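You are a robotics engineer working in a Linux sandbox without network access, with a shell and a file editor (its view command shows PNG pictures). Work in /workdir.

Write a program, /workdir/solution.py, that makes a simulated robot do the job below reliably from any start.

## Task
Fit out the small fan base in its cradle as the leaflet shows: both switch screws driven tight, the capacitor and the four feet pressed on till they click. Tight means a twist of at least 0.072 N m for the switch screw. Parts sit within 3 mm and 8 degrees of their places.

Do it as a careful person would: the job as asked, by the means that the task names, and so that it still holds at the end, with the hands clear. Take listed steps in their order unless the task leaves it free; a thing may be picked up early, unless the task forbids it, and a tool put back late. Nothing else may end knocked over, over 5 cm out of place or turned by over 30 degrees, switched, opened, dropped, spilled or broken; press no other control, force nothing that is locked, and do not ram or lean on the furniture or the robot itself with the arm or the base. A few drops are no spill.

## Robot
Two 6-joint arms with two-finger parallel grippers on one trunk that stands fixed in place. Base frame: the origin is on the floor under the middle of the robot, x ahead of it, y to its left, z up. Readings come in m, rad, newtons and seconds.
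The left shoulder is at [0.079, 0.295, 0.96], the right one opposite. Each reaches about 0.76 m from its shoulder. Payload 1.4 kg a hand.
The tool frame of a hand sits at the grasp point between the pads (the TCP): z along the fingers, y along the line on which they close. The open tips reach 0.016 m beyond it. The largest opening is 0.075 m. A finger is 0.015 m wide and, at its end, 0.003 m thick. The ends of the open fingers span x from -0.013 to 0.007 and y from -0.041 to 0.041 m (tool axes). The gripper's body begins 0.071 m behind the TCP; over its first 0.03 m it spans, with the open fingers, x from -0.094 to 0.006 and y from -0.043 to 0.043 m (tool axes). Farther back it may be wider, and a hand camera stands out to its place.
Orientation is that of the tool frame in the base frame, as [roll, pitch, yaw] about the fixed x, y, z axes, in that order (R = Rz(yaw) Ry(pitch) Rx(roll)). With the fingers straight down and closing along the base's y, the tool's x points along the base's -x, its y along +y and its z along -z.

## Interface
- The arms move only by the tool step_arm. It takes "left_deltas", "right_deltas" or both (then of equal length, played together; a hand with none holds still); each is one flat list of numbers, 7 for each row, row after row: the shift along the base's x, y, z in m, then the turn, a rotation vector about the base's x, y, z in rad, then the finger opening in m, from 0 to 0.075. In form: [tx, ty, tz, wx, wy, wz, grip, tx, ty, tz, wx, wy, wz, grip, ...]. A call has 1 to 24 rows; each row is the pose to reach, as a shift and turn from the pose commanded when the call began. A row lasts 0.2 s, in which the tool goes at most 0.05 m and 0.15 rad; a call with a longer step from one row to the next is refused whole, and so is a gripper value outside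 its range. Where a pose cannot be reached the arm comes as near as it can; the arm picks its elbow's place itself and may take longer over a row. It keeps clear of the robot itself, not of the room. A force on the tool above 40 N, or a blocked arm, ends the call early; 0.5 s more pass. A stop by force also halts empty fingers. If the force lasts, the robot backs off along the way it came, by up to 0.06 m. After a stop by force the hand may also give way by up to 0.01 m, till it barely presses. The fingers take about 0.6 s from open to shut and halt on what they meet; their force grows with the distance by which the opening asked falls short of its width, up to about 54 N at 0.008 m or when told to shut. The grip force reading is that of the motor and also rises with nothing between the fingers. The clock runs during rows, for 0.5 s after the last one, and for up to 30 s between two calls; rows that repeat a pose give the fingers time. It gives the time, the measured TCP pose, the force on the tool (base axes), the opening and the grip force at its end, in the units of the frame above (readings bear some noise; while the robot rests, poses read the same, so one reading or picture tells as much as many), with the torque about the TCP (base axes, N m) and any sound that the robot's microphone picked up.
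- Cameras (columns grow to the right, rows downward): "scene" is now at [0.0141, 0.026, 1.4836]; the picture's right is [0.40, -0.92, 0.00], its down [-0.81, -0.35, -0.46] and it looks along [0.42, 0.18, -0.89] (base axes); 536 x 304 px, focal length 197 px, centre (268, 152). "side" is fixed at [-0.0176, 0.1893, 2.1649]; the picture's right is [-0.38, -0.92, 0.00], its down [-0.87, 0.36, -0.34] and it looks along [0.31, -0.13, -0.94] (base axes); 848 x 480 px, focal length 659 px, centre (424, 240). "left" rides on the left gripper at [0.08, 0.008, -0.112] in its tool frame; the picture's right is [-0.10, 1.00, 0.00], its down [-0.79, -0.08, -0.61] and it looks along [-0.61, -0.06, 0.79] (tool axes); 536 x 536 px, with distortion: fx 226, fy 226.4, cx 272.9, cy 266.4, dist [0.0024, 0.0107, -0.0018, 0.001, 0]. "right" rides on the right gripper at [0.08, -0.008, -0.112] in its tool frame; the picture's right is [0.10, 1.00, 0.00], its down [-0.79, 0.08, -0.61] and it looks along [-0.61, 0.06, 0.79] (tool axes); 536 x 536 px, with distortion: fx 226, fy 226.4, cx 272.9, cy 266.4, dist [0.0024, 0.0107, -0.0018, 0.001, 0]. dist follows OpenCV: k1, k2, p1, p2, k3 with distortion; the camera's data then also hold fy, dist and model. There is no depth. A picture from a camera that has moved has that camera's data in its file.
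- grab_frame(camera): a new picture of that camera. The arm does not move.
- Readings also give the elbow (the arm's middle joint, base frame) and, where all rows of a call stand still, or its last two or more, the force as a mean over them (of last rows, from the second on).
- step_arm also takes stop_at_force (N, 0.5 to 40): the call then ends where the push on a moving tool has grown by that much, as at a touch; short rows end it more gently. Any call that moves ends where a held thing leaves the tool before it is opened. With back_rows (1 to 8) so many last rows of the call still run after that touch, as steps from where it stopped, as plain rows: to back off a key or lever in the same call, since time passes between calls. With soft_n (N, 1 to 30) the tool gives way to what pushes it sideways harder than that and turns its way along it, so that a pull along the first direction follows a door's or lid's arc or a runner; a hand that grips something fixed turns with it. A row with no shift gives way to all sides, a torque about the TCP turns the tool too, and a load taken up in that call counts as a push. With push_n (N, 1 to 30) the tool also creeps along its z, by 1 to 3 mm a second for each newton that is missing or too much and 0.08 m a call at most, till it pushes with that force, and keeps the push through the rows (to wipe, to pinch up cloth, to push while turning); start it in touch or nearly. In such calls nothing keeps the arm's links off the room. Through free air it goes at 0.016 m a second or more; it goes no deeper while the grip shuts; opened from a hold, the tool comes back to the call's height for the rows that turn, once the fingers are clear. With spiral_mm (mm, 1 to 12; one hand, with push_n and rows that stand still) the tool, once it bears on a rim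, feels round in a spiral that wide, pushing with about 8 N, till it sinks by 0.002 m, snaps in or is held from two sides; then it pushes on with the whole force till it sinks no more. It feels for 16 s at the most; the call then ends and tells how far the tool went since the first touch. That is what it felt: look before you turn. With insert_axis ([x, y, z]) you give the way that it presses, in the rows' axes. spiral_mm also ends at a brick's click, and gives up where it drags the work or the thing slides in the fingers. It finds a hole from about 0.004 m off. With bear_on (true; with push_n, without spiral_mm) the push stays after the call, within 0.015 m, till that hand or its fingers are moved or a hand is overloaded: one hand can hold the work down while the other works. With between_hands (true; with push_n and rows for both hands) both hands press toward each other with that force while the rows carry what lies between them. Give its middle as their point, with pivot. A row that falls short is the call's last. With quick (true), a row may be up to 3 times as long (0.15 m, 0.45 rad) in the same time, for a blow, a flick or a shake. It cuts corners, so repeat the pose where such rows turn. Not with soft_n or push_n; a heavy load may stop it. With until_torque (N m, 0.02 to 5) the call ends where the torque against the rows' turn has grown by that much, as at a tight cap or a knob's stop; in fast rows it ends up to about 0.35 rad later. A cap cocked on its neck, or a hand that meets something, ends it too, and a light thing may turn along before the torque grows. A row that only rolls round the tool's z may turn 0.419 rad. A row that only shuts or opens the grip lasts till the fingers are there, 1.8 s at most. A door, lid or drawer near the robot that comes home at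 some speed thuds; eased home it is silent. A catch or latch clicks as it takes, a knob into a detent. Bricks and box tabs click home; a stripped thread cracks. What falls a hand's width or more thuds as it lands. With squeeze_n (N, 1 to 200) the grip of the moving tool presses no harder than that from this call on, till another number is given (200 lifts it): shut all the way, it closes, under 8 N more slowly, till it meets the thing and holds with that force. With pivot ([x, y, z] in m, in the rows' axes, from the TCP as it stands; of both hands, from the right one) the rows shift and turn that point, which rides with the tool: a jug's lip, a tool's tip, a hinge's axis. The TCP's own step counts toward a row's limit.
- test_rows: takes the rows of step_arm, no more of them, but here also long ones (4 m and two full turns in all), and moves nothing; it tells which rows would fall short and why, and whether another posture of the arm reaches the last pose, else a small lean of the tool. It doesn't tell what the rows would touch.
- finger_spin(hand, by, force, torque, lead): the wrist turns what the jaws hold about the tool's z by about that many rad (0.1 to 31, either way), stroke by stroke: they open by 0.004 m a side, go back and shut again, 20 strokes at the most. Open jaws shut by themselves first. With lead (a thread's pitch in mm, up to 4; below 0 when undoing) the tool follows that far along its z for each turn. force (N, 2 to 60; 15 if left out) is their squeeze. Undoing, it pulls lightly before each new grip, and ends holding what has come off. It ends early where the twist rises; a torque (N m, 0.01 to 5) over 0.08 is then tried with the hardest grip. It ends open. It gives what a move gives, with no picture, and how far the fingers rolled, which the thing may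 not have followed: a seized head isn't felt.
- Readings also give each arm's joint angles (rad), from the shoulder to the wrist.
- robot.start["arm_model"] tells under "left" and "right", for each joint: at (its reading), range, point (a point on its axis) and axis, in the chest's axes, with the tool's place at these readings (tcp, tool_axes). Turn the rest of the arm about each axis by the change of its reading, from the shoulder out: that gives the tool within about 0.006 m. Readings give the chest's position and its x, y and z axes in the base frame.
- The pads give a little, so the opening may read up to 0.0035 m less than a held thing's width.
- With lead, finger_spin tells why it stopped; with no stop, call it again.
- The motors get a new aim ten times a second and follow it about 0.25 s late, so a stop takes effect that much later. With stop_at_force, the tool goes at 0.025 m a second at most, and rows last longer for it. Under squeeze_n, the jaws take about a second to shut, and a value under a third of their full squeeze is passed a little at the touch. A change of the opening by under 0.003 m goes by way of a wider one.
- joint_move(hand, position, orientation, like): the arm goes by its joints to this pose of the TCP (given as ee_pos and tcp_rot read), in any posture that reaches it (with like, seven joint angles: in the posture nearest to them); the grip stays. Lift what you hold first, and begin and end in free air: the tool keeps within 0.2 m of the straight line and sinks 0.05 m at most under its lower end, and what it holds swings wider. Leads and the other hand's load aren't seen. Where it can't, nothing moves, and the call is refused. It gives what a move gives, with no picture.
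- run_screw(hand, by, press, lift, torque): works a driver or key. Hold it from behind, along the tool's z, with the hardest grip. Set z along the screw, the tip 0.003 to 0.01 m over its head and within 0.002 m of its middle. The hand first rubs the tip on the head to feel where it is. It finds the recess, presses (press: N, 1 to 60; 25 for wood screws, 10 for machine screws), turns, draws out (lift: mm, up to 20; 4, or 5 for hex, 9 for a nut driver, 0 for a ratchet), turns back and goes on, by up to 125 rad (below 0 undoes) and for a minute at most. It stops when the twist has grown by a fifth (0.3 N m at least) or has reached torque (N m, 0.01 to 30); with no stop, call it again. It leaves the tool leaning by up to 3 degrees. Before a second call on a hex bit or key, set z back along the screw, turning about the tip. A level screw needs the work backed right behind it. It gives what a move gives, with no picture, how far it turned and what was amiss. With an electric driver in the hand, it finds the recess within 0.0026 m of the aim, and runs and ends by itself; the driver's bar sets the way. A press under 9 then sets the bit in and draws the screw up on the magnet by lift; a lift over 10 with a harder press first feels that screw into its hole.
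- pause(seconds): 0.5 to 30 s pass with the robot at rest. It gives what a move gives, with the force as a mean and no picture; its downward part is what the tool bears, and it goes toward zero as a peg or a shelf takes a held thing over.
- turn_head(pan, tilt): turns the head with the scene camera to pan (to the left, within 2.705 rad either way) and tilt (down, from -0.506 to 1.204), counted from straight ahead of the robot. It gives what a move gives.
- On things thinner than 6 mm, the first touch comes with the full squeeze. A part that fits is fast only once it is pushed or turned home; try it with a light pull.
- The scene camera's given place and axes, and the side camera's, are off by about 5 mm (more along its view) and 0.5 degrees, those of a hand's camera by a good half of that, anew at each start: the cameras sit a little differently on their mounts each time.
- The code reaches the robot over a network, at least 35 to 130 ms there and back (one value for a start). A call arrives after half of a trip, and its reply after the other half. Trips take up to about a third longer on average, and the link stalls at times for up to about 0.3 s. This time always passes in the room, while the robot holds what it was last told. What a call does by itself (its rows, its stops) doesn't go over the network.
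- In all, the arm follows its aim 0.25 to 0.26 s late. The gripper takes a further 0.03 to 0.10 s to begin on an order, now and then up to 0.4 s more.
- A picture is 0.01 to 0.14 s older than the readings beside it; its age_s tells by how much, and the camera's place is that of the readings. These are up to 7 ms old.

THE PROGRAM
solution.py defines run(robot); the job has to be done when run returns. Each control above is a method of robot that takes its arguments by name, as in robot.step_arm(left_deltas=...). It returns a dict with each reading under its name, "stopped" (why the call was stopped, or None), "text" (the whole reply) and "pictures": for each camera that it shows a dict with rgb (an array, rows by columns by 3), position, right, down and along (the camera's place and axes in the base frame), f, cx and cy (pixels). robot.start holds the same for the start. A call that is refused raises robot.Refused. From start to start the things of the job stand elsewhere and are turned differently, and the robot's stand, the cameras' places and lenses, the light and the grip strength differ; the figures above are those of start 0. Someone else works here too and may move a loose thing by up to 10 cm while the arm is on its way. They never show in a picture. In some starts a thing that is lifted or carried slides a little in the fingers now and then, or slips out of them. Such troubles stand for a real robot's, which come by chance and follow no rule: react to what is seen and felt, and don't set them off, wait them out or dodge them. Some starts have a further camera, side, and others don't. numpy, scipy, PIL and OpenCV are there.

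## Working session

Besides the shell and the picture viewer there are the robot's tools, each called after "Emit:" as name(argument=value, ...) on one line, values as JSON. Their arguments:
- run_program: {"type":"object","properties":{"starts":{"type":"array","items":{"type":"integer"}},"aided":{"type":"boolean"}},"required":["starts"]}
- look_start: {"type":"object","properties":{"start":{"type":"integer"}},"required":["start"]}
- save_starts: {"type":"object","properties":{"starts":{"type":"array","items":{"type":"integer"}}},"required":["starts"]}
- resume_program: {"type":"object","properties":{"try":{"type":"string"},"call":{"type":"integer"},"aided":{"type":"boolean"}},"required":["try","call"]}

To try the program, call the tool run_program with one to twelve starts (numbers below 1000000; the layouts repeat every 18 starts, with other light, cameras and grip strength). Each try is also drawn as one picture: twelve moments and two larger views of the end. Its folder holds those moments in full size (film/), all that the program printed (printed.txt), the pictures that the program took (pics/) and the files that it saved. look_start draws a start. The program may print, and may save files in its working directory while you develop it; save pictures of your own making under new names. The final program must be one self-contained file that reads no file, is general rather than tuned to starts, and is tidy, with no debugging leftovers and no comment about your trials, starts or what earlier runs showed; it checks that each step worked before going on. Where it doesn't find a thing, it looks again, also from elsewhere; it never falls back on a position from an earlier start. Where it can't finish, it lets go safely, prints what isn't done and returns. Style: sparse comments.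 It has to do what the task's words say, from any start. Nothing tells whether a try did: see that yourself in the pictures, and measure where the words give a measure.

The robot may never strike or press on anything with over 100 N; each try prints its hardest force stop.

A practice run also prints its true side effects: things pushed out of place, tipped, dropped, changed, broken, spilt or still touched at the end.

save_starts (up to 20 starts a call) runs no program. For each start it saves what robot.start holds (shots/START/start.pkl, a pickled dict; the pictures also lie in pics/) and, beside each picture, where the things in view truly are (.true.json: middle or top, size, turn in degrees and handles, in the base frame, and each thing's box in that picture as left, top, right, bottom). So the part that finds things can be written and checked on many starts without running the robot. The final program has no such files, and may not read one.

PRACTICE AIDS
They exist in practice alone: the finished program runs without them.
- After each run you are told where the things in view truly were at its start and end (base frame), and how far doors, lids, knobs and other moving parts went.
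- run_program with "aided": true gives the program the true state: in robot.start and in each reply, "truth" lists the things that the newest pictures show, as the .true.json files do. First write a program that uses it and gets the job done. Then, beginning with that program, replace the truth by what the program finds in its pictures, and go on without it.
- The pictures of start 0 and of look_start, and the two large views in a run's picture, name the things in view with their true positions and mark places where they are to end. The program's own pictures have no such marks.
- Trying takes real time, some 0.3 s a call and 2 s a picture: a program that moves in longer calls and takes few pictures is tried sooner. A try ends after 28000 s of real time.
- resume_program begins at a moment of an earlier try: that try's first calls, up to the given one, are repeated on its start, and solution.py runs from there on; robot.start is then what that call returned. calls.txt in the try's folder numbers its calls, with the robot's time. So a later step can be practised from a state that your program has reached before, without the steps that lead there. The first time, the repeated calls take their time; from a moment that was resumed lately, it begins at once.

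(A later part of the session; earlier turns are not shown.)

View /workdir/tmp/a.png

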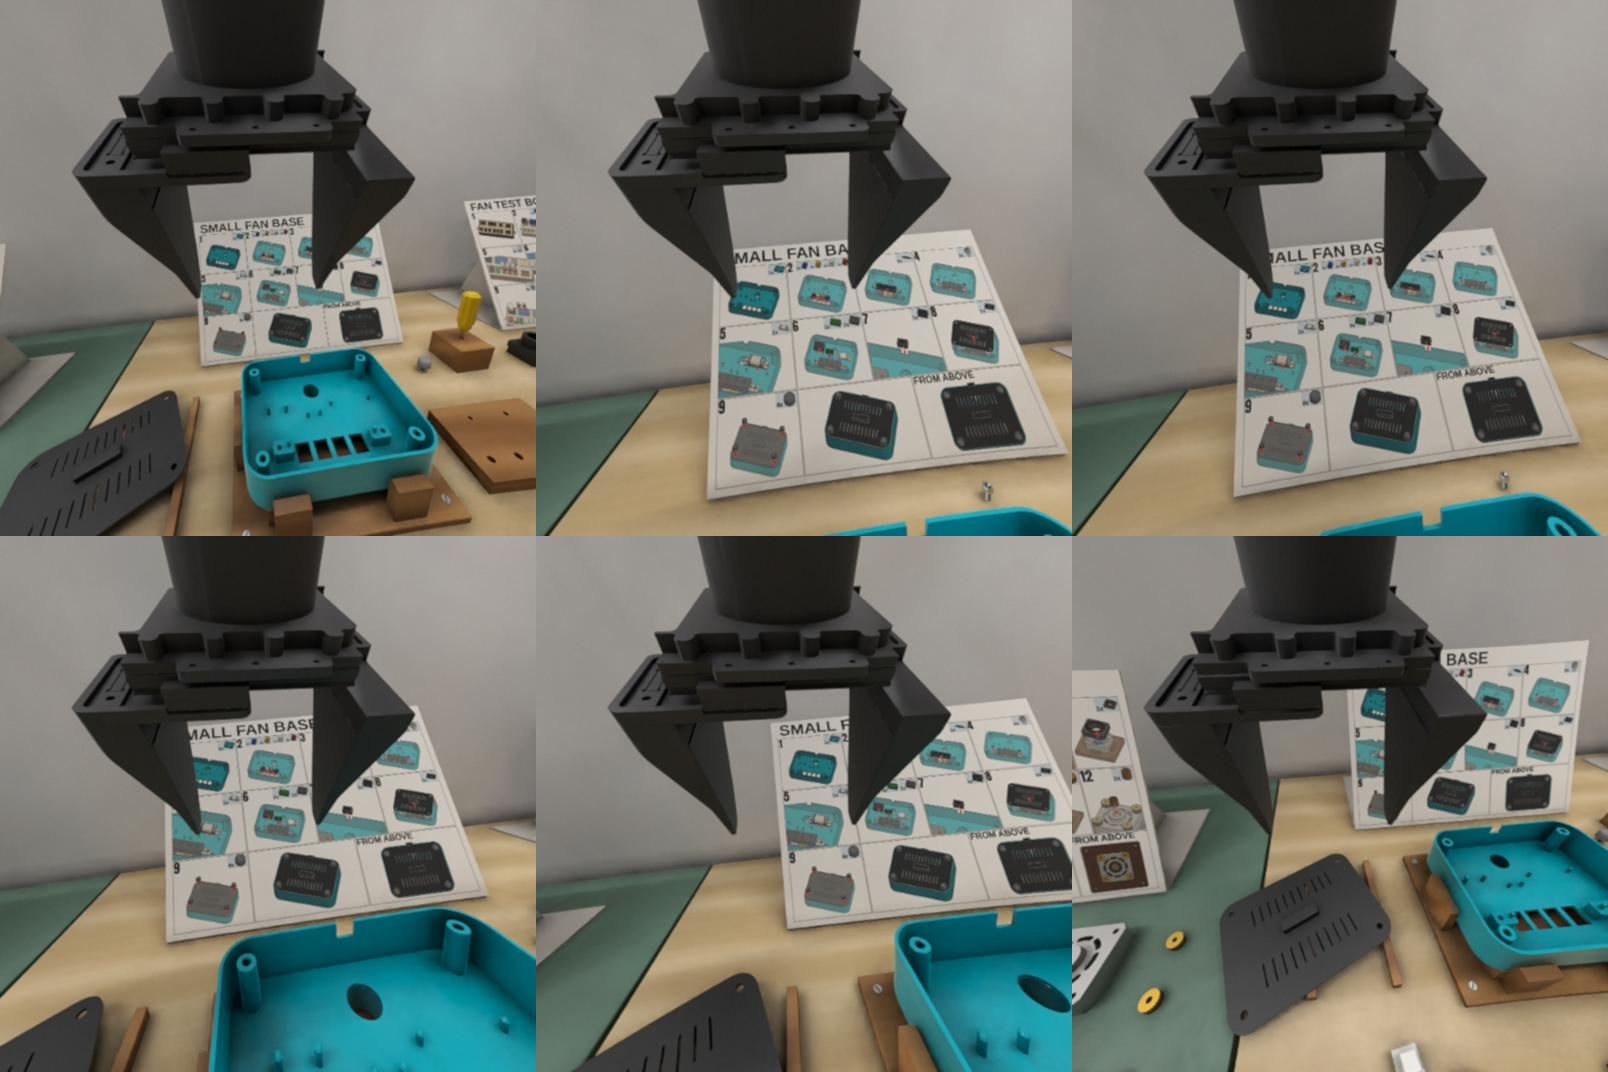

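```bash
cd /workdir; mkdir -p src; cat > tmp/kin0.py <<'E'
import pickle,numpy as np,cv2,json
np.set_printoptions(precision=4,suppress=True,linewidth=160)
from scipy.spatial.transform import Rotation as Rot
for s in range(18):
    d=pickle.load(open(f'shots/{s}/start.pkl','rb'))
    if s<3:
      for h in ('left','right'):
        m=d['arm_model'][h]
        # back to zero config
        P=np.array(m['point']);A=np.array(m['axis']);tcp=np.array(m['tcp']);T=np.array(m['tool_axes']).T
        for i in range(7):
            if i==2: continue
            R=Rot.from_rotvec(-A[i]*m['at'][i]).as_matrix()
            P[i+1:]=(P[i+1:]-P[i])@R.T+P[i];A[i+1:]=A[i+1:]@R.T;tcp=R@(tcp-P[i])+P[i];T=R@T
        print(h,P.round(4).tolist(),A.round(3).tolist(),tcp,T.round(3).tolist())
    c=d['pictures']['side'];im=c['rgb'].astype(float)
    hsv=cv2.cvtColor(c['rgb'],cv2.COLOR_RGB2HSV)
    m=((abs(hsv[...,0].astype(int)-93)<10)&(hsv[...,1]>90)).astype(np.uint8)
    m=cv2.morphologyEx(m,cv2.MORPH_CLOSE,np.ones((3,3)))
    n,l,st,ce=cv2.connectedComponentsWithStats(m)
    k=1+np.argmax(st[1:,4]);v,u=np.nonzero(l==k)
    dd=c['along']+np.outer((u-c['cx'])/c['f'],c['right'])+np.outer((v-c['cy'])/c['f'],c['down'])
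    p=c['position']+dd*((0.81-c['position'][2])/dd[:,2])[:,None]
    r=cv2.minAreaRect((p[:,:2]*1000).astype(np.float32))
    print(s,np.round(r[0]),np.round(r[1]),round(r[2]),'distL',round(np.hypot(r[0][0]-60,r[0][1]-300)),'distR',round(np.hypot(r[0][0]-60,r[0][1]+300)),d['chest position'],d['pictures']['left']['f'],d['pictures']['right']['f'],d['pictures']['scene']['f'],d['head pan, tilt'],d['left_ee_pos'],d['right_ee_pos'])
E
python3 tmp/kin0.py
```

```text
left [[0.06, 0.3, -0.0409], [0.08, 0.2999, -0.0], [0.08, 0.2999, -0.0], [0.08, 0.2999, 0.264], [0.0201, 0.3, 0.509], [-0.0194, 0.3, 0.583], [0.02, 0.2647, 0.5829]] [[0.0, 0.0, -1.0], [-0.0, 1.0, 0.0], [0.0, 0.0, 0.0], [-0.0, 1.0, 0.0], [-0.0, 1.0, -0.0], [-1.0, -0.0, 0.0], [-0.0, 1.0, 0.0]] [0.0641 0.1337 0.5829] [[1.0, 0.0, 0.0], [0.0, -0.0, -1.0], [-0.0, 1.0, -0.0]]
right [[0.06, -0.3, -0.0409], [0.0799, -0.3, 0.0], [0.0799, -0.3, 0.0], [0.08, -0.3, 0.264], [0.02, -0.3, 0.509], [-0.0194, -0.3, 0.5831], [0.02, -0.2648, 0.583]] [[0.0, 0.0, 1.0], [0.0, 1.0, 0.0], [0.0, 0.0, 0.0], [0.0, 1.0, -0.0], [0.0, 1.0, -0.0], [1.0, -0.0, -0.0], [0.0, 1.0, -0.0]] [ 0.0641 -0.1337  0.5831] [[1.0, -0.0, 0.0], [-0.0, 0.0, 1.0], [-0.0, -1.0, -0.0]]
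0 [567. 111.] [139. 159.] 90 distL 541 distR 652 [0.0, -0.0001, 0.96] 226.0 226.0 196.7 [0.408, 1.089] [0.3272, 0.2247, 0.9948] [0.2816, -0.436, 0.9928]
left [[0.06, 0.3, -0.0409], [0.08, 0.2999, 0.0], [0.08, 0.2999, 0.0], [0.0801, 0.2999, 0.264], [0.0201, 0.3, 0.5089], [-0.0194, 0.3, 0.5829], [0.0201, 0.2648, 0.5828]] [[0.0, 0.0, -1.0], [-0.0, 1.0, 0.0], [0.0, 0.0, 0.0], [-0.0, 1.0, -0.0], [-0.0, 1.0, -0.0], [-1.0, -0.0, -0.0], [-0.0, 1.0, -0.0]] [0.0641 0.1338 0.5829] [[1.0, -0.0, 0.0], [0.0, 0.0, -1.0], [0.0, 1.0, 0.0]]
right [[0.06, -0.3, -0.0409], [0.08, -0.3, 0.0], [0.08, -0.3, 0.0], [0.08, -0.3, 0.264], [0.02, -0.3, 0.509], [-0.0195, -0.3, 0.583], [0.02, -0.2647, 0.583]] [[0.0, 0.0, 1.0], [0.0, 1.0, 0.0], [0.0, 0.0, 0.0], [0.0, 1.0, 0.0], [0.0, 1.0, -0.0], [1.0, -0.0, -0.0], [-0.0, 1.0, -0.0]] [ 0.064  -0.1337  0.5829] [[1.0, -0.0, -0.0], [0.0, -0.0, 1.0], [-0.0, -1.0, -0.0]]
1 [528. 107.] [121. 225.] 36 distL 506 distR 620 [0.0, -0.0001, 0.9601] 226.0 226.0 217.9 [0.021, 1.018] [0.3462, 0.242, 0.9958] [0.27, -0.0284, 0.9956]
left [[0.06, 0.3, -0.0409], [0.08, 0.2999, 0.0], [0.08, 0.2999, 0.0], [0.08, 0.2999, 0.264], [0.02, 0.2999, 0.509], [-0.0195, 0.3, 0.583], [0.0201, 0.2647, 0.583]] [[0.0, 0.0, -1.0], [-0.0, 1.0, 0.0], [0.0, 0.0, 0.0], [-0.0, 1.0, 0.0], [-0.0, 1.0, -0.0], [-1.0, -0.0, 0.0], [-0.0, 1.0, -0.0]] [0.0641 0.1337 0.583 ] [[1.0, 0.0, 0.0], [0.0, 0.0, -1.0], [-0.0, 1.0, 0.0]]
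right [[0.06, -0.3, -0.0409], [0.08, -0.3, 0.0], [0.08, -0.3, 0.0], [0.08, -0.3, 0.264], [0.02, -0.3, 0.509], [-0.0195, -0.3, 0.583], [0.02, -0.2646, 0.583]] [[0.0, 0.0, 1.0], [-0.0, 1.0, 0.0], [0.0, 0.0, 0.0], [-0.0, 1.0, -0.0], [-0.0, 1.0, -0.0], [1.0, 0.0, -0.0], [0.0, 1.0, -0.0]] [ 0.064  -0.1337  0.583 ] [[1.0, -0.0, 0.0], [0.0, -0.0, 1.0], [-0.0, -1.0, -0.0]]
2 [440. 425.] [160. 197.] 46 distL 400 distR 819 [0.0002, 0.0001, 0.9599] 226.0 226.0 229.4 [0.616, 0.82] [0.3197, 0.4004, 0.9949] [0.269, 0.0096, 0.9964]
3 [523. 133.] [150. 197.] 0 distL 492 distR 634 [-0.0001, 0.0, 0.9601] 226.0 226.0 229.1 [0.272, 1.059] [0.2948, 0.1515, 0.9949] [0.3007, -0.1396, 0.9952]
4 [514. 143.] [205. 155.] 89 distL 481 distR 634 [-0.0001, -0.0, 0.96] 226.0 226.0 207.8 [0.023, 1.052] [0.3025, 0.1326, 0.9964] [0.2588, -0.0855, 0.9946]
5 [611.  46.] [229. 163.] 90 distL 606 distR 650 [0.0, -0.0001, 0.9601] 226.0 226.0 240.5 [-0.211, 0.92] [0.2708, 0.45, 0.9927] [0.2567, -0.4749, 0.9987]
6 [510. 183.] [210. 155.] 90 distL 465 distR 660 [-0.0, -0.0, 0.96] 226.0 226.0 204.7 [0.433, 1.079] [0.3146, 0.2406, 1.029] [0.2667, -0.0562, 0.9947]
7 [620. 135.] [155. 204.] 1 distL 584 distR 709 [-0.0002, 0.0001, 0.9599] 226.0 226.0 192.0 [0.052, 0.974] [0.2862, 0.1709, 0.9948] [0.2846, -0.4326, 0.9912]
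8 [570. 137.] [153. 197.] 0 distL 536 distR 672 [-0.0, -0.0, 0.9598] 226.0 226.0 231.5 [0.101, 1.011] [0.2943, 0.1533, 0.9957] [0.2622, -0.0808, 0.9952]
9 [366. 500.] [159. 210.] 45 distL 365 distR 856 [0.0001, -0.0, 0.9601] 226.0 226.0 209.1 [0.977, 0.958] [0.1599, 0.5428, 0.9932] [0.3981, -0.3028, 0.8828]
10 [615.  94.] [203. 154.] 90 distL 592 distR 680 [-0.0001, 0.0, 0.9599] 226.0 226.0 184.2 [0.33, 1.107] [0.2542, 0.1093, 1.027] [0.2876, -0.1688, 0.9944]
11 [508. 186.] [198. 154.] 89 distL 463 distR 661 [-0.0001, -0.0, 0.9601] 226.0 226.0 245.6 [0.323, 1.052] [0.3114, 0.2418, 0.9948] [0.2661, -0.0493, 0.9961]
12 [511.  89.] [202. 150.] 88 distL 498 distR 595 [-0.0002, -0.0001, 0.96] 226.0 226.0 212.6 [0.141, 1.054] [0.288, 0.1681, 1.0178] [0.3105, -0.118, 0.9953]
13 [612. 146.] [159. 205.] 0 distL 573 distR 710 [0.0001, 0.0, 0.9601] 226.0 226.0 219.1 [0.295, 0.984] [0.3177, 0.2791, 1.0244] [0.2672, -0.0422, 0.9959]
14 [466. 133.] [205. 157.] 90 distL 439 distR 594 [0.0001, -0.0, 0.9601] 226.0 226.0 210.1 [0.244, 1.079] [0.2814, 0.1819, 0.9946] [0.2661, -0.0436, 0.9958]
15 [571. 139.] [171. 207.] 0 distL 536 distR 673 [-0.0001, 0.0001, 0.9601] 226.0 226.0 211.0 [0.223, 1.011] [0.2534, 0.4721, 1.0126] [0.3056, -0.1298, 0.9951]
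16 [510.  35.] [159. 207.] 0 distL 522 distR 561 [0.0, 0.0001, 0.96] 226.0 226.0 216.4 [-0.042, 1.052] [0.2991, 0.144, 1.0211] [0.2578, -0.4673, 0.9918]
17 [559.  37.] [206. 154.] 90 distL 564 distR 603 [0.0002, -0.0001, 0.9599] 226.0 226.0 220.7 [0.171, 1.122] [0.3067, 0.1294, 0.9956] [0.2674, -0.4516, 0.991]
```

```bash
cd /workdir; cat > src/kin.py <<'E'
import math
import numpy as np
import cv2
from scipy.optimize import least_squares
from scipy.spatial.transform import Rotation

EX, EY, EZ = np.eye(3)
HANDS = ('left', 'right')


def rot(v):
    return cv2.Rodrigues(np.asarray(v, float).reshape(3))[0]


def rotvec(R):
    return Rotation.from_matrix(R).as_rotvec()


def pose(R=None, p=(0, 0, 0)):
    T = np.eye(4)
    if R is not None:
        T[:3, :3] = R
    T[:3, 3] = p
    return T


def inv(T):
    return pose(T[:3, :3].T, -T[:3, :3].T @ T[:3, 3])


def apply(T, pts):
    return np.asarray(pts, float) @ T[:3, :3].T + T[:3, 3]


def unit(v):
    v = np.asarray(v, float)
    return v / (np.linalg.norm(v) + 1e-12)


def wrap(a, period=2 * math.pi):
    return (a + period / 2) % period - period / 2


def yaw_of(T):
    return math.atan2(T[1, 0], T[0, 0])


def flat(x, y, z, yaw=0.0):
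    return pose(rot(EZ * yaw), (x, y, z))


def shifted(T, d):
    return pose(T[:3, :3], T[:3, 3] + np.asarray(d, float))


def between(A, B, s):
    return pose(rot(s * rotvec(B[:3, :3] @ A[:3, :3].T)) @ A[:3, :3], A[:3, 3] + s * (B[:3, 3] - A[:3, 3]))


class Chain:
    """One arm's joints, unwound to their zero readings, in the base frame."""

    def __init__(self, start, hand):
        m = start['arm_model'][hand]
        keep = [0, 1, 3, 4, 5, 6]
        P = np.array(m['point'], float)[keep]
        A = np.array(m['axis'], float)[keep]
        T = pose(np.array(m['tool_axes'], float).T, m['tcp'])
        for i, a in enumerate(np.array(m['at'])[keep]):
            R = rot(-unit(A[i]) * a)
            M = pose(R, P[i] - R @ P[i])
            P[i + 1:], A[i + 1:], T = apply(M, P[i + 1:]), A[i + 1:] @ R.T, M @ T
        up = np.array([0, 0, round(start['chest position'][2], 3)])
        self.P, self.A = np.round(P, 3) + up, np.round(A)
        self.home = pose(np.round(T[:3, :3]), np.round(T[:3, 3], 4) + up)
        self.lo, self.hi = np.array(m['range'], float)[keep].T
        self.side = 1 if hand == 'left' else -1
        self.wrist = np.array([self.P[3, 0], self.P[0, 1], self.P[4, 2]])
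        self.wrist_in_tool = apply(inv(self.home), self.wrist)

    def frames(self, q):
        M, out = np.eye(4), []
        for p, a, x in zip(self.P, self.A, q):
            R = rot(a * x)
            M = M @ pose(R, p - R @ p)
            out.append(M)
        return out

    def fk(self, q):
        return self.frames(q)[-1] @ self.home

    def jacobian(self, q):
        F = self.frames(q)
        tip = (F[-1] @ self.home)[:3, 3]
        ax = np.array([M[:3, :3] @ a for M, a in zip(F, self.A)])
        at = np.array([apply(M, p) for M, p in zip(F, self.P)])
        return np.vstack([np.cross(ax, tip - at).T, ax.T])

    def ik(self, T):
        """Elbow-up joint angles for a tool pose, and the room left to the nearest limit (below 0: out of reach)."""
        W = apply(T, self.wrist_in_tool) - self.P[0]
        az = math.atan2(W[1], W[0])
        R = rot(-EZ * az) @ T[:3, :3]
        z = R[:, 2]
        pitch = math.atan2(z[0], z[2]) % (2 * math.pi)
        q5 = math.acos(max(-1, min(1, -self.side * z[1])))
        upper, fore = self.P[2] - self.P[1], self.P[3] - self.P[2]
        a, b, c = upper[2], math.hypot(fore[0], fore[2]), self.P[4, 2] - self.P[3, 2]
        r = math.hypot(W[0], W[1]) - (self.P[1, 0] - self.P[0, 0]) - c * math.sin(pitch)
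        h = W[2] + self.P[0, 2] - self.P[1, 2] - c * math.cos(pitch)
        d = math.hypot(r, h)
        bend = math.acos(max(-1, min(1, (d * d - a * a - b * b) / (2 * a * b))))
        q1 = math.atan2(r, h) - math.atan2(b * math.sin(bend), a + b * math.cos(bend))
        q3 = bend - math.atan2(fore[0], fore[2])
        S = (rot(EY * pitch) @ rot(self.A[4] * q5)).T @ R @ self.home[:3, :3].T
        q = np.array([az * self.A[0, 2], q1, q3, pitch - q1 - q3, q5, math.atan2(S[0, 2], S[0, 0])])
        room = min((q - self.lo).min(), (self.hi - q).min(), (a + b - d) * 20)
        return q, room
E
cat > tmp/t1.py <<'E'
import sys,pickle; sys.path.insert(0,'src')
from kin import *
np.set_printoptions(precision=4,suppress=True,linewidth=160)
for s in range(4):
  d=pickle.load(open(f'shots/{s}/start.pkl','rb'))
  for h in HANDS:
    c=Chain(d,h)
    T=pose(Rotation.from_euler('xyz',d[h+'_tcp_rot']).as_matrix(),d[h+'_ee_pos'])
    q,room=c.ik(T)
    print(q,np.array(d[h+'_joint angles'])[[0,1,3,4,5,6]],room,abs(c.fk(q)-T).max())
print(c.P,c.A,c.home,c.wrist_in_tool)
c=Chain(d,'left')
DOWN=np.diag([-1.,1,-1])
for z in (0.755,0.79,0.83,0.9):
  for tilt in (0,10,20,30,40,50):
    out=[]
    for spin in (0,45,90,115):
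        best=0
        for r in np.arange(0.3,0.8,0.002):
            T=pose(rot(-EY*np.radians(tilt))@rot(EZ*np.radians(spin))@DOWN,(0.06+r,0.3,z))
            if c.ik(T)[1]>0.0: best=r
        out.append(round(best,3))
    print(z,tilt,np.array(out))
E
python3 tmp/t1.py
```

```text
[0.2436 0.1846 1.564  1.3925 1.5818 0.237 ] [0.244 0.183 1.564 1.393 1.581 0.237] 0.14337220542172324 2.3201926491189795e-16
[-0.4691  0.1059  1.6647  1.3761  1.5807 -0.4555] [-0.469  0.106  1.665  1.377  1.581 -0.456] 0.15974899117601127 3.400058012914542e-16
[0.1815 0.2403 1.4918 1.405  1.5854 0.1759] [0.183 0.241 1.491 1.405 1.585 0.176] 0.13090113633976297 4.440892098500626e-16
[0.8191 0.3913 1.2927 1.4515 1.5676 0.7986] [0.819 0.391 1.293 1.452 1.567 0.798] 0.08441236678994435 4.440892098500626e-16
[-0.3142  0.1809  1.5686  1.39    1.577  -0.3278] [-0.314  0.18   1.569  1.389  1.578 -0.328] 0.1458849200320802 4.440892098500626e-16
[0.8814 0.5271 1.0922 1.5223 1.5576 0.8639] [0.881 0.527 1.093 1.522 1.557 0.862] 0.013550574356601564 4.978656376053436e-16
[0.4838 0.1694 1.583  1.3897 1.5564 0.4702] [0.483 0.171 1.583 1.389 1.557 0.469] 0.1461953095492896 4.440892098500626e-16
[0.5068 0.2106 1.5329 1.3978 1.5555 0.4932] [0.508 0.211 1.532 1.398 1.557 0.494] 0.13806805966212488 2.220446049250313e-16
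[[ 0.06  -0.3    0.919]
 [ 0.08  -0.3    0.96 ]
 [ 0.08  -0.3    1.224]
 [ 0.02  -0.3    1.469]
 [-0.02  -0.3    1.543]
 [ 0.02  -0.265  1.543]] [[ 0.  0.  1.]
 [ 0.  1.  0.]
 [ 0.  1.  0.]
 [ 0.  1. -0.]
 [ 1. -0.  0.]
 [-0.  1.  0.]] [[ 1.      0.     -0.      0.0639]
 [ 0.      0.      1.     -0.1337]
 [ 0.     -1.      0.      1.5429]
 [ 0.      0.      0.      1.    ]] [-0.0439 -0.0001 -0.1663]
0.755 0 [0.49  0.502 0.532 0.552]
0.755 10 [0.532 0.544 0.574 0.592]
0.755 20 [0.574 0.586 0.616 0.634]
0.755 30 [0.616 0.628 0.654 0.67 ]
0.755 40 [0.656 0.666 0.688 0.702]
0.755 50 [0.69  0.698 0.716 0.726]
0.79 0 [0.486 0.498 0.528 0.548]
0.79 10 [0.528 0.54  0.57  0.59 ]
0.79 20 [0.572 0.582 0.612 0.63 ]
0.79 30 [0.614 0.624 0.652 0.67 ]
0.79 40 [0.654 0.664 0.688 0.702]
0.79 50 [0.69  0.698 0.718 0.73 ]
0.83 0 [0.48  0.492 0.522 0.54 ]
0.83 10 [0.52  0.534 0.564 0.584]
0.83 20 [0.564 0.576 0.606 0.626]
0.83 30 [0.608 0.618 0.648 0.666]
0.83 40 [0.65  0.66  0.686 0.7  ]
0.83 50 [0.688 0.696 0.718 0.73 ]
0.9 0 [0.452 0.464 0.494 0.514]
0.9 10 [0.5   0.512 0.544 0.564]
0.9 20 [0.544 0.556 0.588 0.608]
0.9 30 [0.588 0.6   0.632 0.65 ]
0.9 40 [0.634 0.644 0.672 0.69 ]
0.9 50 [0.674 0.684 0.708 0.724]
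```

```bash
cd /workdir; cat > src/devarm.py <<'E'
import pickle, json, time
np.set_printoptions(precision=4,suppress=True,linewidth=200)
DOWN=np.diag([-1.,1,-1])
def read_pose(o,h): return pose(Rotation.from_euler('xyz',o[h+'_tcp_rot']).as_matrix(),o[h+'_ee_pos'])
class DArm:
    def __init__(s,robot,h,start=None):
        s.r=robot;s.h=h;s.c=Chain(start or robot.start,h);s.cmd=read_pose(robot.start,h);s.g=0.075;s.log=[];s.o=robot.start
    def go(s,T,g=None,hold=1,step=0.04,quiet=False,**kw):
        if g is not None: s.g=g
        q,room=s.c.ik(T)
        if room<0.01:
            print('UNREACHABLE',T[:3,3],q,room);return None
        dp=T[:3,3]-s.cmd[:3,3]; w=rotvec(T[:3,:3]@s.cmd[:3,:3].T)
        n=int(max(1,np.ceil(np.linalg.norm(dp)/step),np.ceil(np.linalg.norm(w)/0.13)))
        rows=[]
        for i in range(1,n+1): rows+=list(dp*i/n)+list(w*i/n)+[s.g]
        rows+=rows[-7:]*hold
        o=s.r.step_arm(**{s.h+'_deltas':[float(x) for x in rows]},**kw)
        s.cmd=T;s.o=o
        M=read_pose(o,s.h);qm=s.c.ik(M)[0]
        extra=[l for l in o['text'].split('\n') if not l.startswith(('left','right','chest','head','t:'))]
        if not quiet: print('go',T[:3,3],'err',(M[:3,3]-T[:3,3])*1e3,'dq',(qm-q)*1e3,'F',o[s.h+'_wrist_force'],o['stopped'],extra)
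        s.log.append(('go',T,{k:v for k,v in o.items() if k!='pictures'}))
        return o
    def snap(s,cam=None):
        o=s.r.grab_frame(camera=cam or s.h)
        s.log.append(('snap',o['pictures'][cam or s.h],{k:v for k,v in s.o.items() if k!='pictures'},o.get('truth')))
        return o
    def cam_at(s,p,tilt,az,spin=0):
        R=rot(EZ*az)@rot(-EY*tilt)@DOWN@rot(EZ*spin)
        return pose(R,np.array(p)-R@np.array([0.08,0.008*s.c.side,-0.112]))
E
cat > tmp/e.py <<'E'
def run(robot):
    L=DArm(robot,'left')
    B=flat(0.366,0.5,0,math.radians(45))
    az=math.radians(45)
    n=np.array([-math.sin(math.radians(55)),0,math.cos(math.radians(55))])
    def lp(y,s): return np.array([0.165+s*math.sin(math.radians(35)),y,0.74+s*math.cos(math.radians(35))])
    L.go(pose(L.cmd[:3,:3],[0.27,0.42,1.0]))
    L.go(L.cam_at(apply(B,lp(0,0.15)+n*0.33),math.radians(45),az));L.snap()
    for s,ys in ((0.19,(0.16,0.055,-0.05,-0.15)),(0.11,(-0.15,-0.05,0.055,0.16))):
        for y in ys:
            L.go(L.cam_at(apply(B,lp(y,s)+n*0.175),math.radians(52),az));L.snap()
    L.go(L.cam_at(apply(B,lp(0,0.15)+n*0.33),math.radians(45),az))
    for x,y,z,t in [(-0.13,0,0.98,10),(-0.05,0,0.98,0),(0,0,0.97,-10),(-0.05,0.06,0.97,0),(-0.05,-0.06,0.97,0)]:
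        if L.go(L.cam_at(apply(B,(x,y,z)),math.radians(t),az)): L.snap()
    # small steps
    T=L.cam_at(apply(B,(-0.05,0,1.0)),0,az)
    L.go(T)
    for ax in range(3):
        for k in [2,4,6,8,10,12,10,8,6,4,2,0,-2,-4,-6,-8,-10,-12,-14,0]:
            L.go(shifted(T,np.eye(3)[ax]*k*1e-3),hold=0)
    for i in range(3): L.go(T,hold=10)
    pickle.dump(L.log,open('log.pkl','wb'))
E
cat src/kin.py src/devarm.py tmp/e.py > solution.py
```

```text
(no output)
```

Emit:
run_program(starts=[9], aided=true)

```text
start 9: the program ran to its end; ended at 85 s after 93 calls; force stops 0; side effects: none; picture: runs/004_start9/film.png
truly, at the start (base frame, m): red piano key middle [0.372, 0.319, 0.753], turned 9.0 degrees; white piano key middle [0.242, 0.302, 0.753], turned -16.0 degrees; yellow piano key middle [0.326, 0.398, 0.753], turned 47.0 degrees; blue piano key middle [0.21, 0.444, 0.753], turned 174.0 degrees; piano switch middle [0.28, 0.371, 0.751], turned -52.0 degrees; ballast weight middle [0.555, 0.428, 0.749], turned -49.0 degrees; terminal block middle [0.512, 0.459, 0.747], turned 48.0 degrees; cord grommet middle [0.137, 0.526, 0.748], turned 132.0 degrees; vented base plate middle [0.174, 0.73, 0.756], turned 16.0 degrees; switch screw middle [0.395, 0.263, 0.748], turned 43.0 degrees; run capacitor middle [0.412, 0.174, 0.753], turned -153.0 degrees; push-in foot middle [0.337, 0.237, 0.752], turned -106.0 degrees; push-in foot middle [0.507, 0.112, 0.752], turned 114.0 degrees; push-in foot middle [0.569, 0.482, 0.752], turned -174.0 degrees; push-in foot middle [0.606, 0.313, 0.752], turned 177.0 degrees; plate rest middle [0.219, 0.665, 0.746], turned -45.0 degrees
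truly, at the end (base frame, m): red piano key middle [0.372, 0.319, 0.753], turned 9.0 degrees; white piano key middle [0.242, 0.302, 0.753], turned -16.0 degrees; yellow piano key middle [0.326, 0.398, 0.753], turned 47.0 degrees; blue piano key middle [0.21, 0.444, 0.753], turned 174.0 degrees; piano switch middle [0.28, 0.371, 0.751], turned -52.0 degrees; ballast weight middle [0.555, 0.428, 0.749], turned -49.0 degrees; terminal block middle [0.512, 0.459, 0.747], turned 48.0 degrees; cord grommet middle [0.137, 0.526, 0.748], turned 132.0 degrees; vented base plate middle [0.174, 0.73, 0.756], turned 16.0 degrees; switch screw middle [0.476, 0.582, 0.748], turned 27.0 degrees; run capacitor middle [0.412, 0.174, 0.753], turned -153.0 degrees; push-in foot middle [0.337, 0.237, 0.752], turned -106.0 degrees; push-in foot middle [0.507, 0.112, 0.752], turned 114.0 degrees; push-in foot middle [0.569, 0.482, 0.752], turned -174.0 degrees; push-in foot middle [0.606, 0.313, 0.752], turned 177.0 degrees; small fan base middle [0.371, 0.499, 0.787], turned -45.0 degrees
 ] err [ 1.1299 -3.8563 -6.7   ] dq [  6.5529   4.388   20.6163 -18.8555  -4.9092   9.7448] F [-2.7, -3.3, -2.4] None []
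go [0.3929 0.5156 0.898 ] err [ 0.9299 -3.8563 -4.6   ] dq [ 6.1504  4.8835 11.7822 -8.5546 -5.3025  9.3395] F [-1.4, -2.2, -1.2] None []
go [0.3929 0.5156 0.896 ] err [ 1.1299 -3.7563 -2.7   ] dq [ 6.3636  2.8363  7.2735 -3.9601 -4.908   9.5556] F [-1.8, -1.8, -1.7] None []
go [0.3929 0.5156 0.894 ] err [ 1.3299 -3.3563 -0.7   ] dq [ 6.0095  1.4259  1.2964  1.4686 -4.5104  9.2035] F [2.4, 0.9, 0.4] None []
go [0.3929 0.5156 0.892 ] err [ 1.3299 -3.2563  1.1   ] dq [ 5.8204  0.7253 -4.7157  8.1822 -4.5096  9.0144] F [2.4, 1.2, 0.9] None []
go [0.3929 0.5156 0.89  ] err [ 1.4299 -3.0563  3.    ] dq [  5.6434  -0.5466 -10.3543  14.1131  -4.3115   8.8382] F [3.0, 0.1, 1.0] None []
go [0.3929 0.5156 0.888 ] err [ 1.5299 -3.1563  3.2   ] dq [  5.959   -0.6251 -11.0311  14.867   -4.3125   9.1538] F [3.8, 1.5, 2.3] None []
go [0.3929 0.5156 0.886 ] err [ 1.8299 -2.7563  4.    ] dq [  5.5351  -1.3163 -13.436   15.9964  -3.9191  10.7307] F [4.3, 1.4, 1.6] None []
go [0.3929 0.5156 0.884 ] err [ 1.0299 -3.4563  3.4   ] dq [ 5.6953 -3.6021 -6.8536 13.6591 -4.3181 10.89  ] F [2.9, 2.5, 2.2] None []
go [0.3929 0.5156 0.882 ] err [ 1.9299 -2.4563  4.5   ] dq [  5.2453  -2.9008 -13.1551  15.3412  -3.5208  10.441 ] F [2.5, 2.1, 1.6] None []
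go [0.3929 0.5156 0.88  ] err [ 1.6299 -2.8563  4.3   ] dq [ 5.6217 -4.9736 -8.8828 13.1403 -3.5206 10.8175] F [3.7, 1.6, 1.4] None []
go [0.3929 0.5156 0.878 ] err [ 2.2299 -2.0563  5.8   ] dq [  4.3536  -5.5698 -14.4244  15.9459  -4.8876   9.5496] F [3.3, 2.1, 3.0] None []
go [0.3929 0.5156 0.876 ] err [ 2.2299 -2.2563  6.3   ] dq [  4.7314  -6.5646 -14.7736  17.288   -4.8861   9.9274] F [3.1, 0.9, 1.3] None []
go [0.3929 0.5156 0.874 ] err [ 3.1299 -1.6563  7.8   ] dq [  5.1895  -9.4263 -17.0207  16.5146  -3.6909  10.3772] F [2.6, 1.3, 2.5] None []
go [0.3929 0.5156 0.888 ] err [ 0.6299 -3.1563 -4.3   ] dq [  4.7705  -1.5273  20.1488 -17.3744  -3.9181   9.9661] F [-4.6, -3.4, -2.4] None []
go [0.3929 0.5156 0.888 ] err [ 0.8299 -2.9563 -3.5   ] dq [  4.4957   1.2776  12.585  -10.6541  -4.3142   9.6904] F [-3.5, -3.3, -3.0] None []
go [0.3929 0.5156 0.888 ] err [ 0.9299 -2.7563 -3.3   ] dq [  4.3944  -0.1266  13.7858 -12.4106  -3.9177   9.59  ] F [-2.5, -3.3, -1.0] None []
go [0.3929 0.5156 0.888 ] err [ 1.1299 -2.4563 -3.1   ] dq [  4.0811   1.208   10.7415 -10.6997  -3.9173   9.2768] F [-3.6, -2.7, -1.7] None []
```

```bash
cd /workdir; cat runs/004_start9/printed.txt | cut -c1-200; ls runs/004_start9/pics/*.png
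```

```text
go [0.27 0.42 1.  ] err [0.1 0.  0.1] dq [  2.3382 -10.6778   8.9253  -9.3697   0.3032 -11.8558] F [-3.6, -2.1, -2.0] None []
go [0.454  0.5767 1.0295] err [-6.2212 -9.1075 -4.5256] dq [  3.2944 -19.5202  27.6713  18.778  -20.9355 -17.5222] F [-5.5, -4.1, -4.0] None []
go [0.4481 0.7971 0.9901] err [-2.222   3.3175  9.5985] dq [ -2.9919 -13.6462   0.47    -9.707   15.0045  14.1405] F [-6.0, -9.4, -3.5] None []
go [0.5224 0.7228 0.9901] err [  1.8318  -5.0362 -12.7015] dq [  3.1642  20.6     -7.2339  19.6865 -21.3122 -12.509 ] F [5.3, 5.8, 1.7] None []
go [0.5966 0.6486 0.9901] err [ 0.7856 -3.69    2.2985] dq [ -0.0365 -25.0022  40.7595 -23.1331 -25.8295 -15.3891] F [-10.3, -7.1, -4.4] None []
UNREACHABLE [0.6673 0.5779 0.9901] [-0.3656  1.161   0.2402  0.8774  1.8978  0.2682] -0.47600685841461043
go [0.6349 0.5454 0.9246] err [ -0.3787   0.167  -15.5694] dq [ -6.3173  38.551  -32.3914  30.1655 -26.5454 -15.4628] F [8.8, 3.2, 0.5] None []
go [0.5642 0.6161 0.9246] err [ -5.668    3.7564 -16.6694] dq [ -8.7132  30.9335 -10.3865  21.1007   8.3115  10.9521] F [7.8, 4.2, -0.3] None []
go [0.4899 0.6904 0.9246] err [ -6.9218   3.7101 -17.7694] dq [-12.0814  32.7029  -8.0516  17.1816   4.5645   8.4531] F [6.4, 5.9, 0.6] None []
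go [0.4157 0.7646 0.9246] err [ -7.6756  -1.9361 -16.9694] dq [-6.3808 15.0923 19.7426  2.9695 11.7555 12.6183] F [1.7, 2.6, -1.8] None []
go [0.454  0.5767 1.0295] err [  3.2788   0.3925 -19.2256] dq [ -1.6422  29.7485  23.1375 -27.4726 -17.2234 -14.03  ] F [-0.3, 0.9, -3.4] None []
go [0.3492 0.4719 0.8836] err [3.2057 7.4194 6.4066] dq [ -6.0936 -20.2418   0.4955 -22.0926  12.2872 -12.5699] F [-0.1, 0.6, 1.4] None []
go [0.3929 0.5156 0.868 ] err [1.8299 1.0437 1.9   ] dq [  4.7399 -22.4676  25.3836 -30.7866  13.4502  11.8608] F [-6.1, -4.7, -0.9] None []
go [0.4136 0.5363 0.8458] err [ 3.7862  0.5999 -0.5097] dq [  8.6489 -26.4687  43.1788 -45.7525  16.3512  16.466 ] F [-7.6, -5.9, -0.9] None []
go [0.3504 0.558  0.858 ] err [ 1.5563 -2.0828  0.2   ] dq [  1.1215  12.4193 -19.2552  20.3144  -7.602   20.3109] F [3.0, 3.3, 0.1] None []
go [0.4353 0.4731 0.858 ] err [-0.0965  0.5701  4.9   ] dq [ -2.4945 -23.497   18.6041 -13.8588  -6.2255 -13.3344] F [-8.1, -4.4, -0.9] None []
go [0.3929 0.5156 0.888 ] err [ 4.6299  1.8437 -9.    ] dq [ -0.8412  25.8102  -7.5577 -19.1883  -4.4963  15.3554] F [6.8, 4.4, -0.1] None []
go [0.3949 0.5156 0.888 ] err [ 0.8299  0.5437 -9.2   ] dq [ -3.0082  16.6283   9.971  -20.4603  -4.9214   9.1838] F [1.8, 1.1, -0.7] None []
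go [0.3969 0.5156 0.888 ] err [-2.1701 -0.5563 -9.2   ] dq [ -4.5329  10.7032  21.2456 -18.5554  -4.3766   7.6435] F [-1.8, -1.6, -2.1] None []
go [0.3989 0.5156 0.888 ] err [-3.1701  0.2437 -7.    ] dq [ -7.7764   3.6813  23.7413 -17.366   -5.7248   4.4091] F [-4.2, -2.6, -2.6] None []
go [0.4009 0.5156 0.888 ] err [-4.9701  0.0437 -6.6   ] dq [ -9.6364  -3.9734  35.1372 -21.1108  -5.7311   2.5491] F [-4.5, -2.5, -2.3] None []
go [0.4029 0.5156 0.888 ] err [-3.0701  1.8437 -2.3   ] dq [ -9.9587 -11.8919  28.7468 -21.8985  -4.6734   0.2364] F [-5.2, -4.0, -1.2] None []
go [0.4049 0.5156 0.888 ] err [-2.5701  2.0437  1.    ] dq [ -9.1387 -20.3961  28.7658 -21.4518  -4.0397  -1.9574] F [-5.6, -2.5, -1.4] None []
go [0.4029 0.5156 0.888 ] err [-0.3701  2.2437  1.1   ] dq [ -6.8126 -11.3626  12.9399 -14.659   -4.0413   0.3687] F [-2.2, -1.2, -1.0] None []
go [0.4009 0.5156 0.888 ] err [1.7299 2.3437 1.2   ] dq [ -4.2561  -5.2718   1.8284 -11.5976  -3.6373   2.9196] F [0.0, 0.9, 0.7] None []
go [0.3989 0.5156 0.888 ] err [3.5299 2.4437 1.3   ] dq [ -2.2055   1.7979 -10.5768  -6.2604  -3.6439   4.9702] F [2.7, 1.7, 0.8] None []
go [0.3969 0.5156 0.888 ] err [ 2.1299  0.4437 -2.    ] dq [ -1.2504  10.87   -10.061    0.0233  -5.8809   7.9472] F [3.4, 2.4, 0.5] None []
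go [0.3949 0.5156 0.888 ] err [ 1.2299 -0.6563 -4.3   ] dq [  0.501   17.8709 -10.8571   4.4263  -3.9573   8.6825] F [5.7, 3.8, 1.0] None []
go [0.3929 0.5156 0.888 ] err [-0.9701 -2.7563 -7.4   ] dq [ 1.366  25.4261 -7.8196 11.1262 -4.24   11.4765] F [7.2, 4.1, -0.2] None []
go [0.3909 0.5156 0.888 ] err [-0.3701 -3.0563 -8.9   ] dq [  2.3418  33.2668 -13.9236  14.2967  -5.1864  12.422 ] F [6.3, 4.7, 0.4] None []
go [0.3889 0.5156 0.888 ] err [-0.4701 -4.0563 -9.6   ] dq [  4.2374  34.2244 -11.8948  14.2719  -5.6467  11.299 ] F [7.8, 5.5, 0.1] None []
go [0.3869 0.5156 0.888 ] err [ 0.0299 -4.6563 -9.9   ] dq [  6.2722  34.8198 -11.4786  13.2746  -5.5528  11.3356] F [8.4, 4.4, -0.1] None []
go [0.3849 0.5156 0.888 ] err [  0.9299  -4.8563 -10.1   ] dq [  8.2242  35.6275 -12.2383  11.2775  -5.0758  11.3029] F [7.6, 3.7, 0.1] None []
go [0.3829 0.5156 0.888 ] err [  0.8299  -4.3563 -10.1   ] dq [  7.2003  36.4303 -13.3648  11.6196  -4.9488  10.2811] F [7.9, 4.8, -0.2] None []
go [0.3809 0.5156 0.888 ] err [ 1.1299 -5.2563 -9.    ] dq [  9.7197  32.3768 -11.1925  11.5454  -4.5066  10.8141] F [7.4, 4.8, 0.8] None []
go [0.3789 0.5156 0.888 ] err [ 1.0299 -5.4563 -9.2   ] dq [  9.662   33.6418 -11.8752  12.9326  -4.8489  12.7445] F [8.4, 3.6, 0.3] None []
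go [0.3929 0.5156 0.888 ] err [-0.3701  0.1437  1.1   ] dq [ -2.481  -16.9628  21.7821 -18.9968  -5.064   -4.3   ] F [-5.5, -3.6, -0.6] None []
go [0.3929 0.5176 0.888 ] err [-0.0701 -0.9563  2.6   ] dq [  0.0324 -20.6214  21.7862 -16.3191  -4.8984  -1.7891] F [-6.8, -4.0, -1.3] None []
go [0.3929 0.5196 0.888 ] err [ 0.9299 -1.3563  4.4   ] dq [  1.9778 -26.8375  23.9357 -19.3181  -4.5941   2.1331] F [-6.8, -5.1, -1.7] None []
go [0.3929 0.5216 0.888 ] err [ 1.3299 -1.8563  4.5   ] dq [  3.0765 -24.7043  20.4002 -15.9467  -4.9736   5.2397] F [-7.4, -6.3, -1.7] None []
go [0.3929 0.5236 0.888 ] err [ 1.9299 -3.1563  5.2   ] dq [  6.2201 -27.3931  22.0521 -15.8949  -4.7813   9.3794] F [-6.2, -6.1, -1.2] None []
go [0.3929 0.5256 0.888 ] err [ 2.7299 -4.1563  4.7   ] dq [  8.997  -25.7728  21.6045 -16.0802  -4.9829  12.1603] F [-6.7, -6.0, -1.8] None []
go [0.3929 0.5276 0.888 ] err [ 2.6299 -4.3563  4.5   ] dq [  9.9249 -26.3119  23.4066 -16.9701  -3.0707  13.0873] F [-7.2, -6.4, -1.7] None []
go [0.3929 0.5256 0.888 ] err [ 2.6299 -2.3563  4.5   ] dq [  6.2636 -21.0053  14.3873 -13.2574  -3.0707   9.426 ] F [-6.5, -5.9, -2.1] None []
go [0.3929 0.5236 0.888 ] err [ 3.0299 -0.4563  4.6   ] dq [  2.5457 -14.9706   3.779   -9.043   -5.0389   5.7096] F [-3.8, -2.5, -0.1] None []
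go [0.3929 0.5216 0.888 ] err [3.3299 1.4437 4.9   ] dq [-0.402  -8.9956 -7.5186 -3.7141 -5.0642  0.762 ] F [-0.7, -0.2, 1.7] None []
go [0.3929 0.5196 0.888 ] err [4.4299 2.5437 4.7   ] dq [ -1.1823  -4.3457 -14.8778  -3.162   -5.6479  -1.0253] F [2.6, 1.7, 2.1] None []
go [0.3929 0.5176 0.888 ] err [3.1299 2.8437 3.3   ] dq [ -2.7946   0.4605 -16.301    0.8727  -3.9277  -2.6168] F [2.3, 2.4, 1.7] None []
go [0.3929 0.5156 0.888 ] err [0.9299 2.9437 1.1   ] dq [ -5.9532   4.8283 -13.1946   3.4197  -4.7759  -7.7581] F [3.2, 3.3, 1.4] None []
go [0.3929 0.5136 0.888 ] err [-0.4701  3.9437 -0.2   ] dq [ -9.3922  10.8093 -16.8154   8.3045  -4.0773 -11.197 ] F [3.0, 3.3, -0.1] None []
go [0.3929 0.5116 0.888 ] err [-1.9701  3.0437 -2.3   ] dq [ -9.5836  16.4877 -15.903   12.8834  -4.141  -12.4059] F [5.0, 4.0, 0.8] None []
go [0.3929 0.5096 0.888 ] err [-3.3701  1.4437 -4.7   ] dq [ -8.5487  19.8629  -9.9544  13.5884  -4.9058 -12.407 ] F [5.6, 4.1, 0.9] None []
go [0.3929 0.5076 0.888 ] err [-3.4701  1.8437 -6.    ] dq [ -9.3897  25.7326 -13.7306  15.5974  -4.7569 -13.2691] F [5.6, 5.2, -0.2] None []
go [0.3929 0.5056 0.888 ] err [-3.6701  1.0437 -7.6   ] dq [ -8.0109  27.5173  -9.5821  12.7768  -4.5078 -11.9103] F [5.3, 5.2, 0.2] None []
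go [0.3929 0.5036 0.888 ] err [-3.3701  1.9437 -8.6   ] dq [ -9.7732  33.4253 -14.9776  14.2052  -5.0335 -11.6871] F [6.4, 5.7, 0.5] None []
go [0.3929 0.5016 0.888 ] err [-3.7701  0.6437 -9.6   ] dq [ -7.0889  33.2474  -9.8756  12.603   -3.8377 -11.0281] F [6.9, 5.6, -0.3] None []
go [0.3929 0.5156 0.888 ] err [ 0.4299 -5.8563 -4.1   ] dq [  9.9539  -1.0714  19.8462 -10.2841  -3.3828  14.1412] F [-2.7, -3.4, -1.9] None []
go [0.3929 0.5156 0.89  ] err [ 0.6299 -4.7563 -5.3   ] dq [  7.4253   0.3817  21.8325 -16.0796  -4.9268  12.6172] F [-3.4, -3.5, -2.4] None []
go [0.3929 0.5156 0.892 ] err [ 1.1299 -4.1563 -4.7   ] dq [  7.2712   1.0843  17.8668 -14.7659  -4.5157  10.4653] F [-3.3, -3.5, -1.8] None []
go [0.3929 0.5156 0.894 ] err [ 0.3299 -4.4563 -5.6   ] dq [  6.527    2.0602  20.542  -14.493   -5.3055   9.7162] F [-2.9, -2.5, -2.4] None []
go [0.3929 0.5156 0.896 ] err [ 0.5299 -4.3563 -6.4   ] dq [  6.7408   1.18    24.8318 -19.864   -4.9104   9.9328] F [-2.6, -2.7, -1.2] None []
go [0.3929 0.5156 0.898 ] err [ 0.0299 -4.6563 -7.4   ] dq [  7.1945   2.5807  27.0079 -20.1051  -3.5498  10.3801] F [-3.9, -3.4, -2.4] None []
go [0.3929 0.5156 0.9   ] err [ 1.1299 -3.8563 -6.7   ] dq [  6.5529   4.388   20.6163 -18.8555  -4.9092   9.7448] F [-2.7, -3.3, -2.4] None []
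go [0.3929 0.5156 0.898 ] err [ 0.9299 -3.8563 -4.6   ] dq [ 6.1504  4.8835 11.7822 -8.5546 -5.3025  9.3395] F [-1.4, -2.2, -1.2] None []
go [0.3929 0.5156 0.896 ] err [ 1.1299 -3.7563 -2.7   ] dq [ 6.3636  2.8363  7.2735 -3.9601 -4.908   9.5556] F [-1.8, -1.8, -1.7] None []
go [0.3929 0.5156 0.894 ] err [ 1.3299 -3.3563 -0.7   ] dq [ 6.0095  1.4259  1.2964  1.4686 -4.5104  9.2035] F [2.4, 0.9, 0.4] None []
go [0.3929 0.5156 0.892 ] err [ 1.3299 -3.2563  1.1   ] dq [ 5.8204  0.7253 -4.7157  8.1822 -4.5096  9.0144] F [2.4, 1.2, 0.9] None []
go [0.3929 0.5156 0.89  ] err [ 1.4299 -3.0563  3.    ] dq [  5.6434  -0.5466 -10.3543  14.1131  -4.3115   8.8382] F [3.0, 0.1, 1.0] None []
go [0.3929 0.5156 0.888 ] err [ 1.5299 -3.1563  3.2   ] dq [  5.959   -0.6251 -11.0311  14.867   -4.3125   9.1538] F [3.8, 1.5, 2.3] None []
go [0.3929 0.5156 0.886 ] err [ 1.8299 -2.7563  4.    ] dq [  5.5351  -1.3163 -13.436   15.9964  -3.9191  10.7307] F [4.3, 1.4, 1.6] None []
go [0.3929 0.5156 0.884 ] err [ 1.0299 -3.4563  3.4   ] dq [ 5.6953 -3.6021 -6.8536 13.6591 -4.3181 10.89  ] F [2.9, 2.5, 2.2] None []
go [0.3929 0.5156 0.882 ] err [ 1.9299 -2.4563  4.5   ] dq [  5.2453  -2.9008 -13.1551  15.3412  -3.5208  10.441 ] F [2.5, 2.1, 1.6] None []
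go [0.3929 0.5156 0.88  ] err [ 1.6299 -2.8563  4.3   ] dq [ 5.6217 -4.9736 -8.8828 13.1403 -3.5206 10.8175] F [3.7, 1.6, 1.4] None []
go [0.3929 0.5156 0.878 ] err [ 2.2299 -2.0563  5.8   ] dq [  4.3536  -5.5698 -14.4244  15.9459  -4.8876   9.5496] F [3.3, 2.1, 3.0] None []
go [0.3929 0.5156 0.876 ] err [ 2.2299 -2.2563  6.3   ] dq [  4.7314  -6.5646 -14.7736  17.288   -4.8861   9.9274] F [3.1, 0.9, 1.3] None []
go [0.3929 0.5156 0.874 ] err [ 3.1299 -1.6563  7.8   ] dq [  5.1895  -9.4263 -17.0207  16.5146  -3.6909  10.3772] F [2.6, 1.3, 2.5] None []
go [0.3929 0.5156 0.888 ] err [ 0.6299 -3.1563 -4.3   ] dq [  4.7705  -1.5273  20.1488 -17.3744  -3.9181   9.9661] F [-4.6, -3.4, -2.4] None []
go [0.3929 0.5156 0.888 ] err [ 0.8299 -2.9563 -3.5   ] dq [  4.4957   1.2776  12.585  -10.6541  -4.3142   9.6904] F [-3.5, -3.3, -3.0] None []
go [0.3929 0.5156 0.888 ] err [ 0.9299 -2.7563 -3.3   ] dq [  4.3944  -0.1266  13.7858 -12.4106  -3.9177   9.59  ] F [-2.5, -3.3, -1.0] None []
go [0.3929 0.5156 0.888 ] err [ 1.1299 -2.4563 -3.1   ] dq [  4.0811   1.208   10.7415 -10.6997  -3.9173   9.2768] F [-3.6, -2.7, -1.7] None []
runs/004_start9/pics/000_left.png
runs/004_start9/pics/000_right.png
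runs/004_start9/pics/000_scene.png
runs/004_start9/pics/000_side.png
runs/004_start9/pics/003_left.png
runs/004_start9/pics/006_left.png
runs/004_start9/pics/008_left.png
runs/004_start9/pics/010_left.png
runs/004_start9/pics/011_left.png
runs/004_start9/pics/013_left.png
runs/004_start9/pics/016_left.png
runs/004_start9/pics/018_left.png
runs/004_start9/pics/020_left.png
runs/004_start9/pics/024_left.png
runs/004_start9/pics/026_left.png
runs/004_start9/pics/028_left.png
runs/004_start9/pics/031_left.png
runs/004_start9/pics/033_left.png
```

```bash
cd /workdir; python3 -c "
from PIL import Image
W=Image.new('RGB',(536*3,536*3))
for i,n in enumerate(['003','006','008','010','020','018','016','013','024']):
    W.paste(Image.open(f'runs/004_start9/pics/{n}_left.png').rotate(180),((i%3)*536,(i//3)*536))
W.save('tmp/a.png')"
```

```text
(no output)
```

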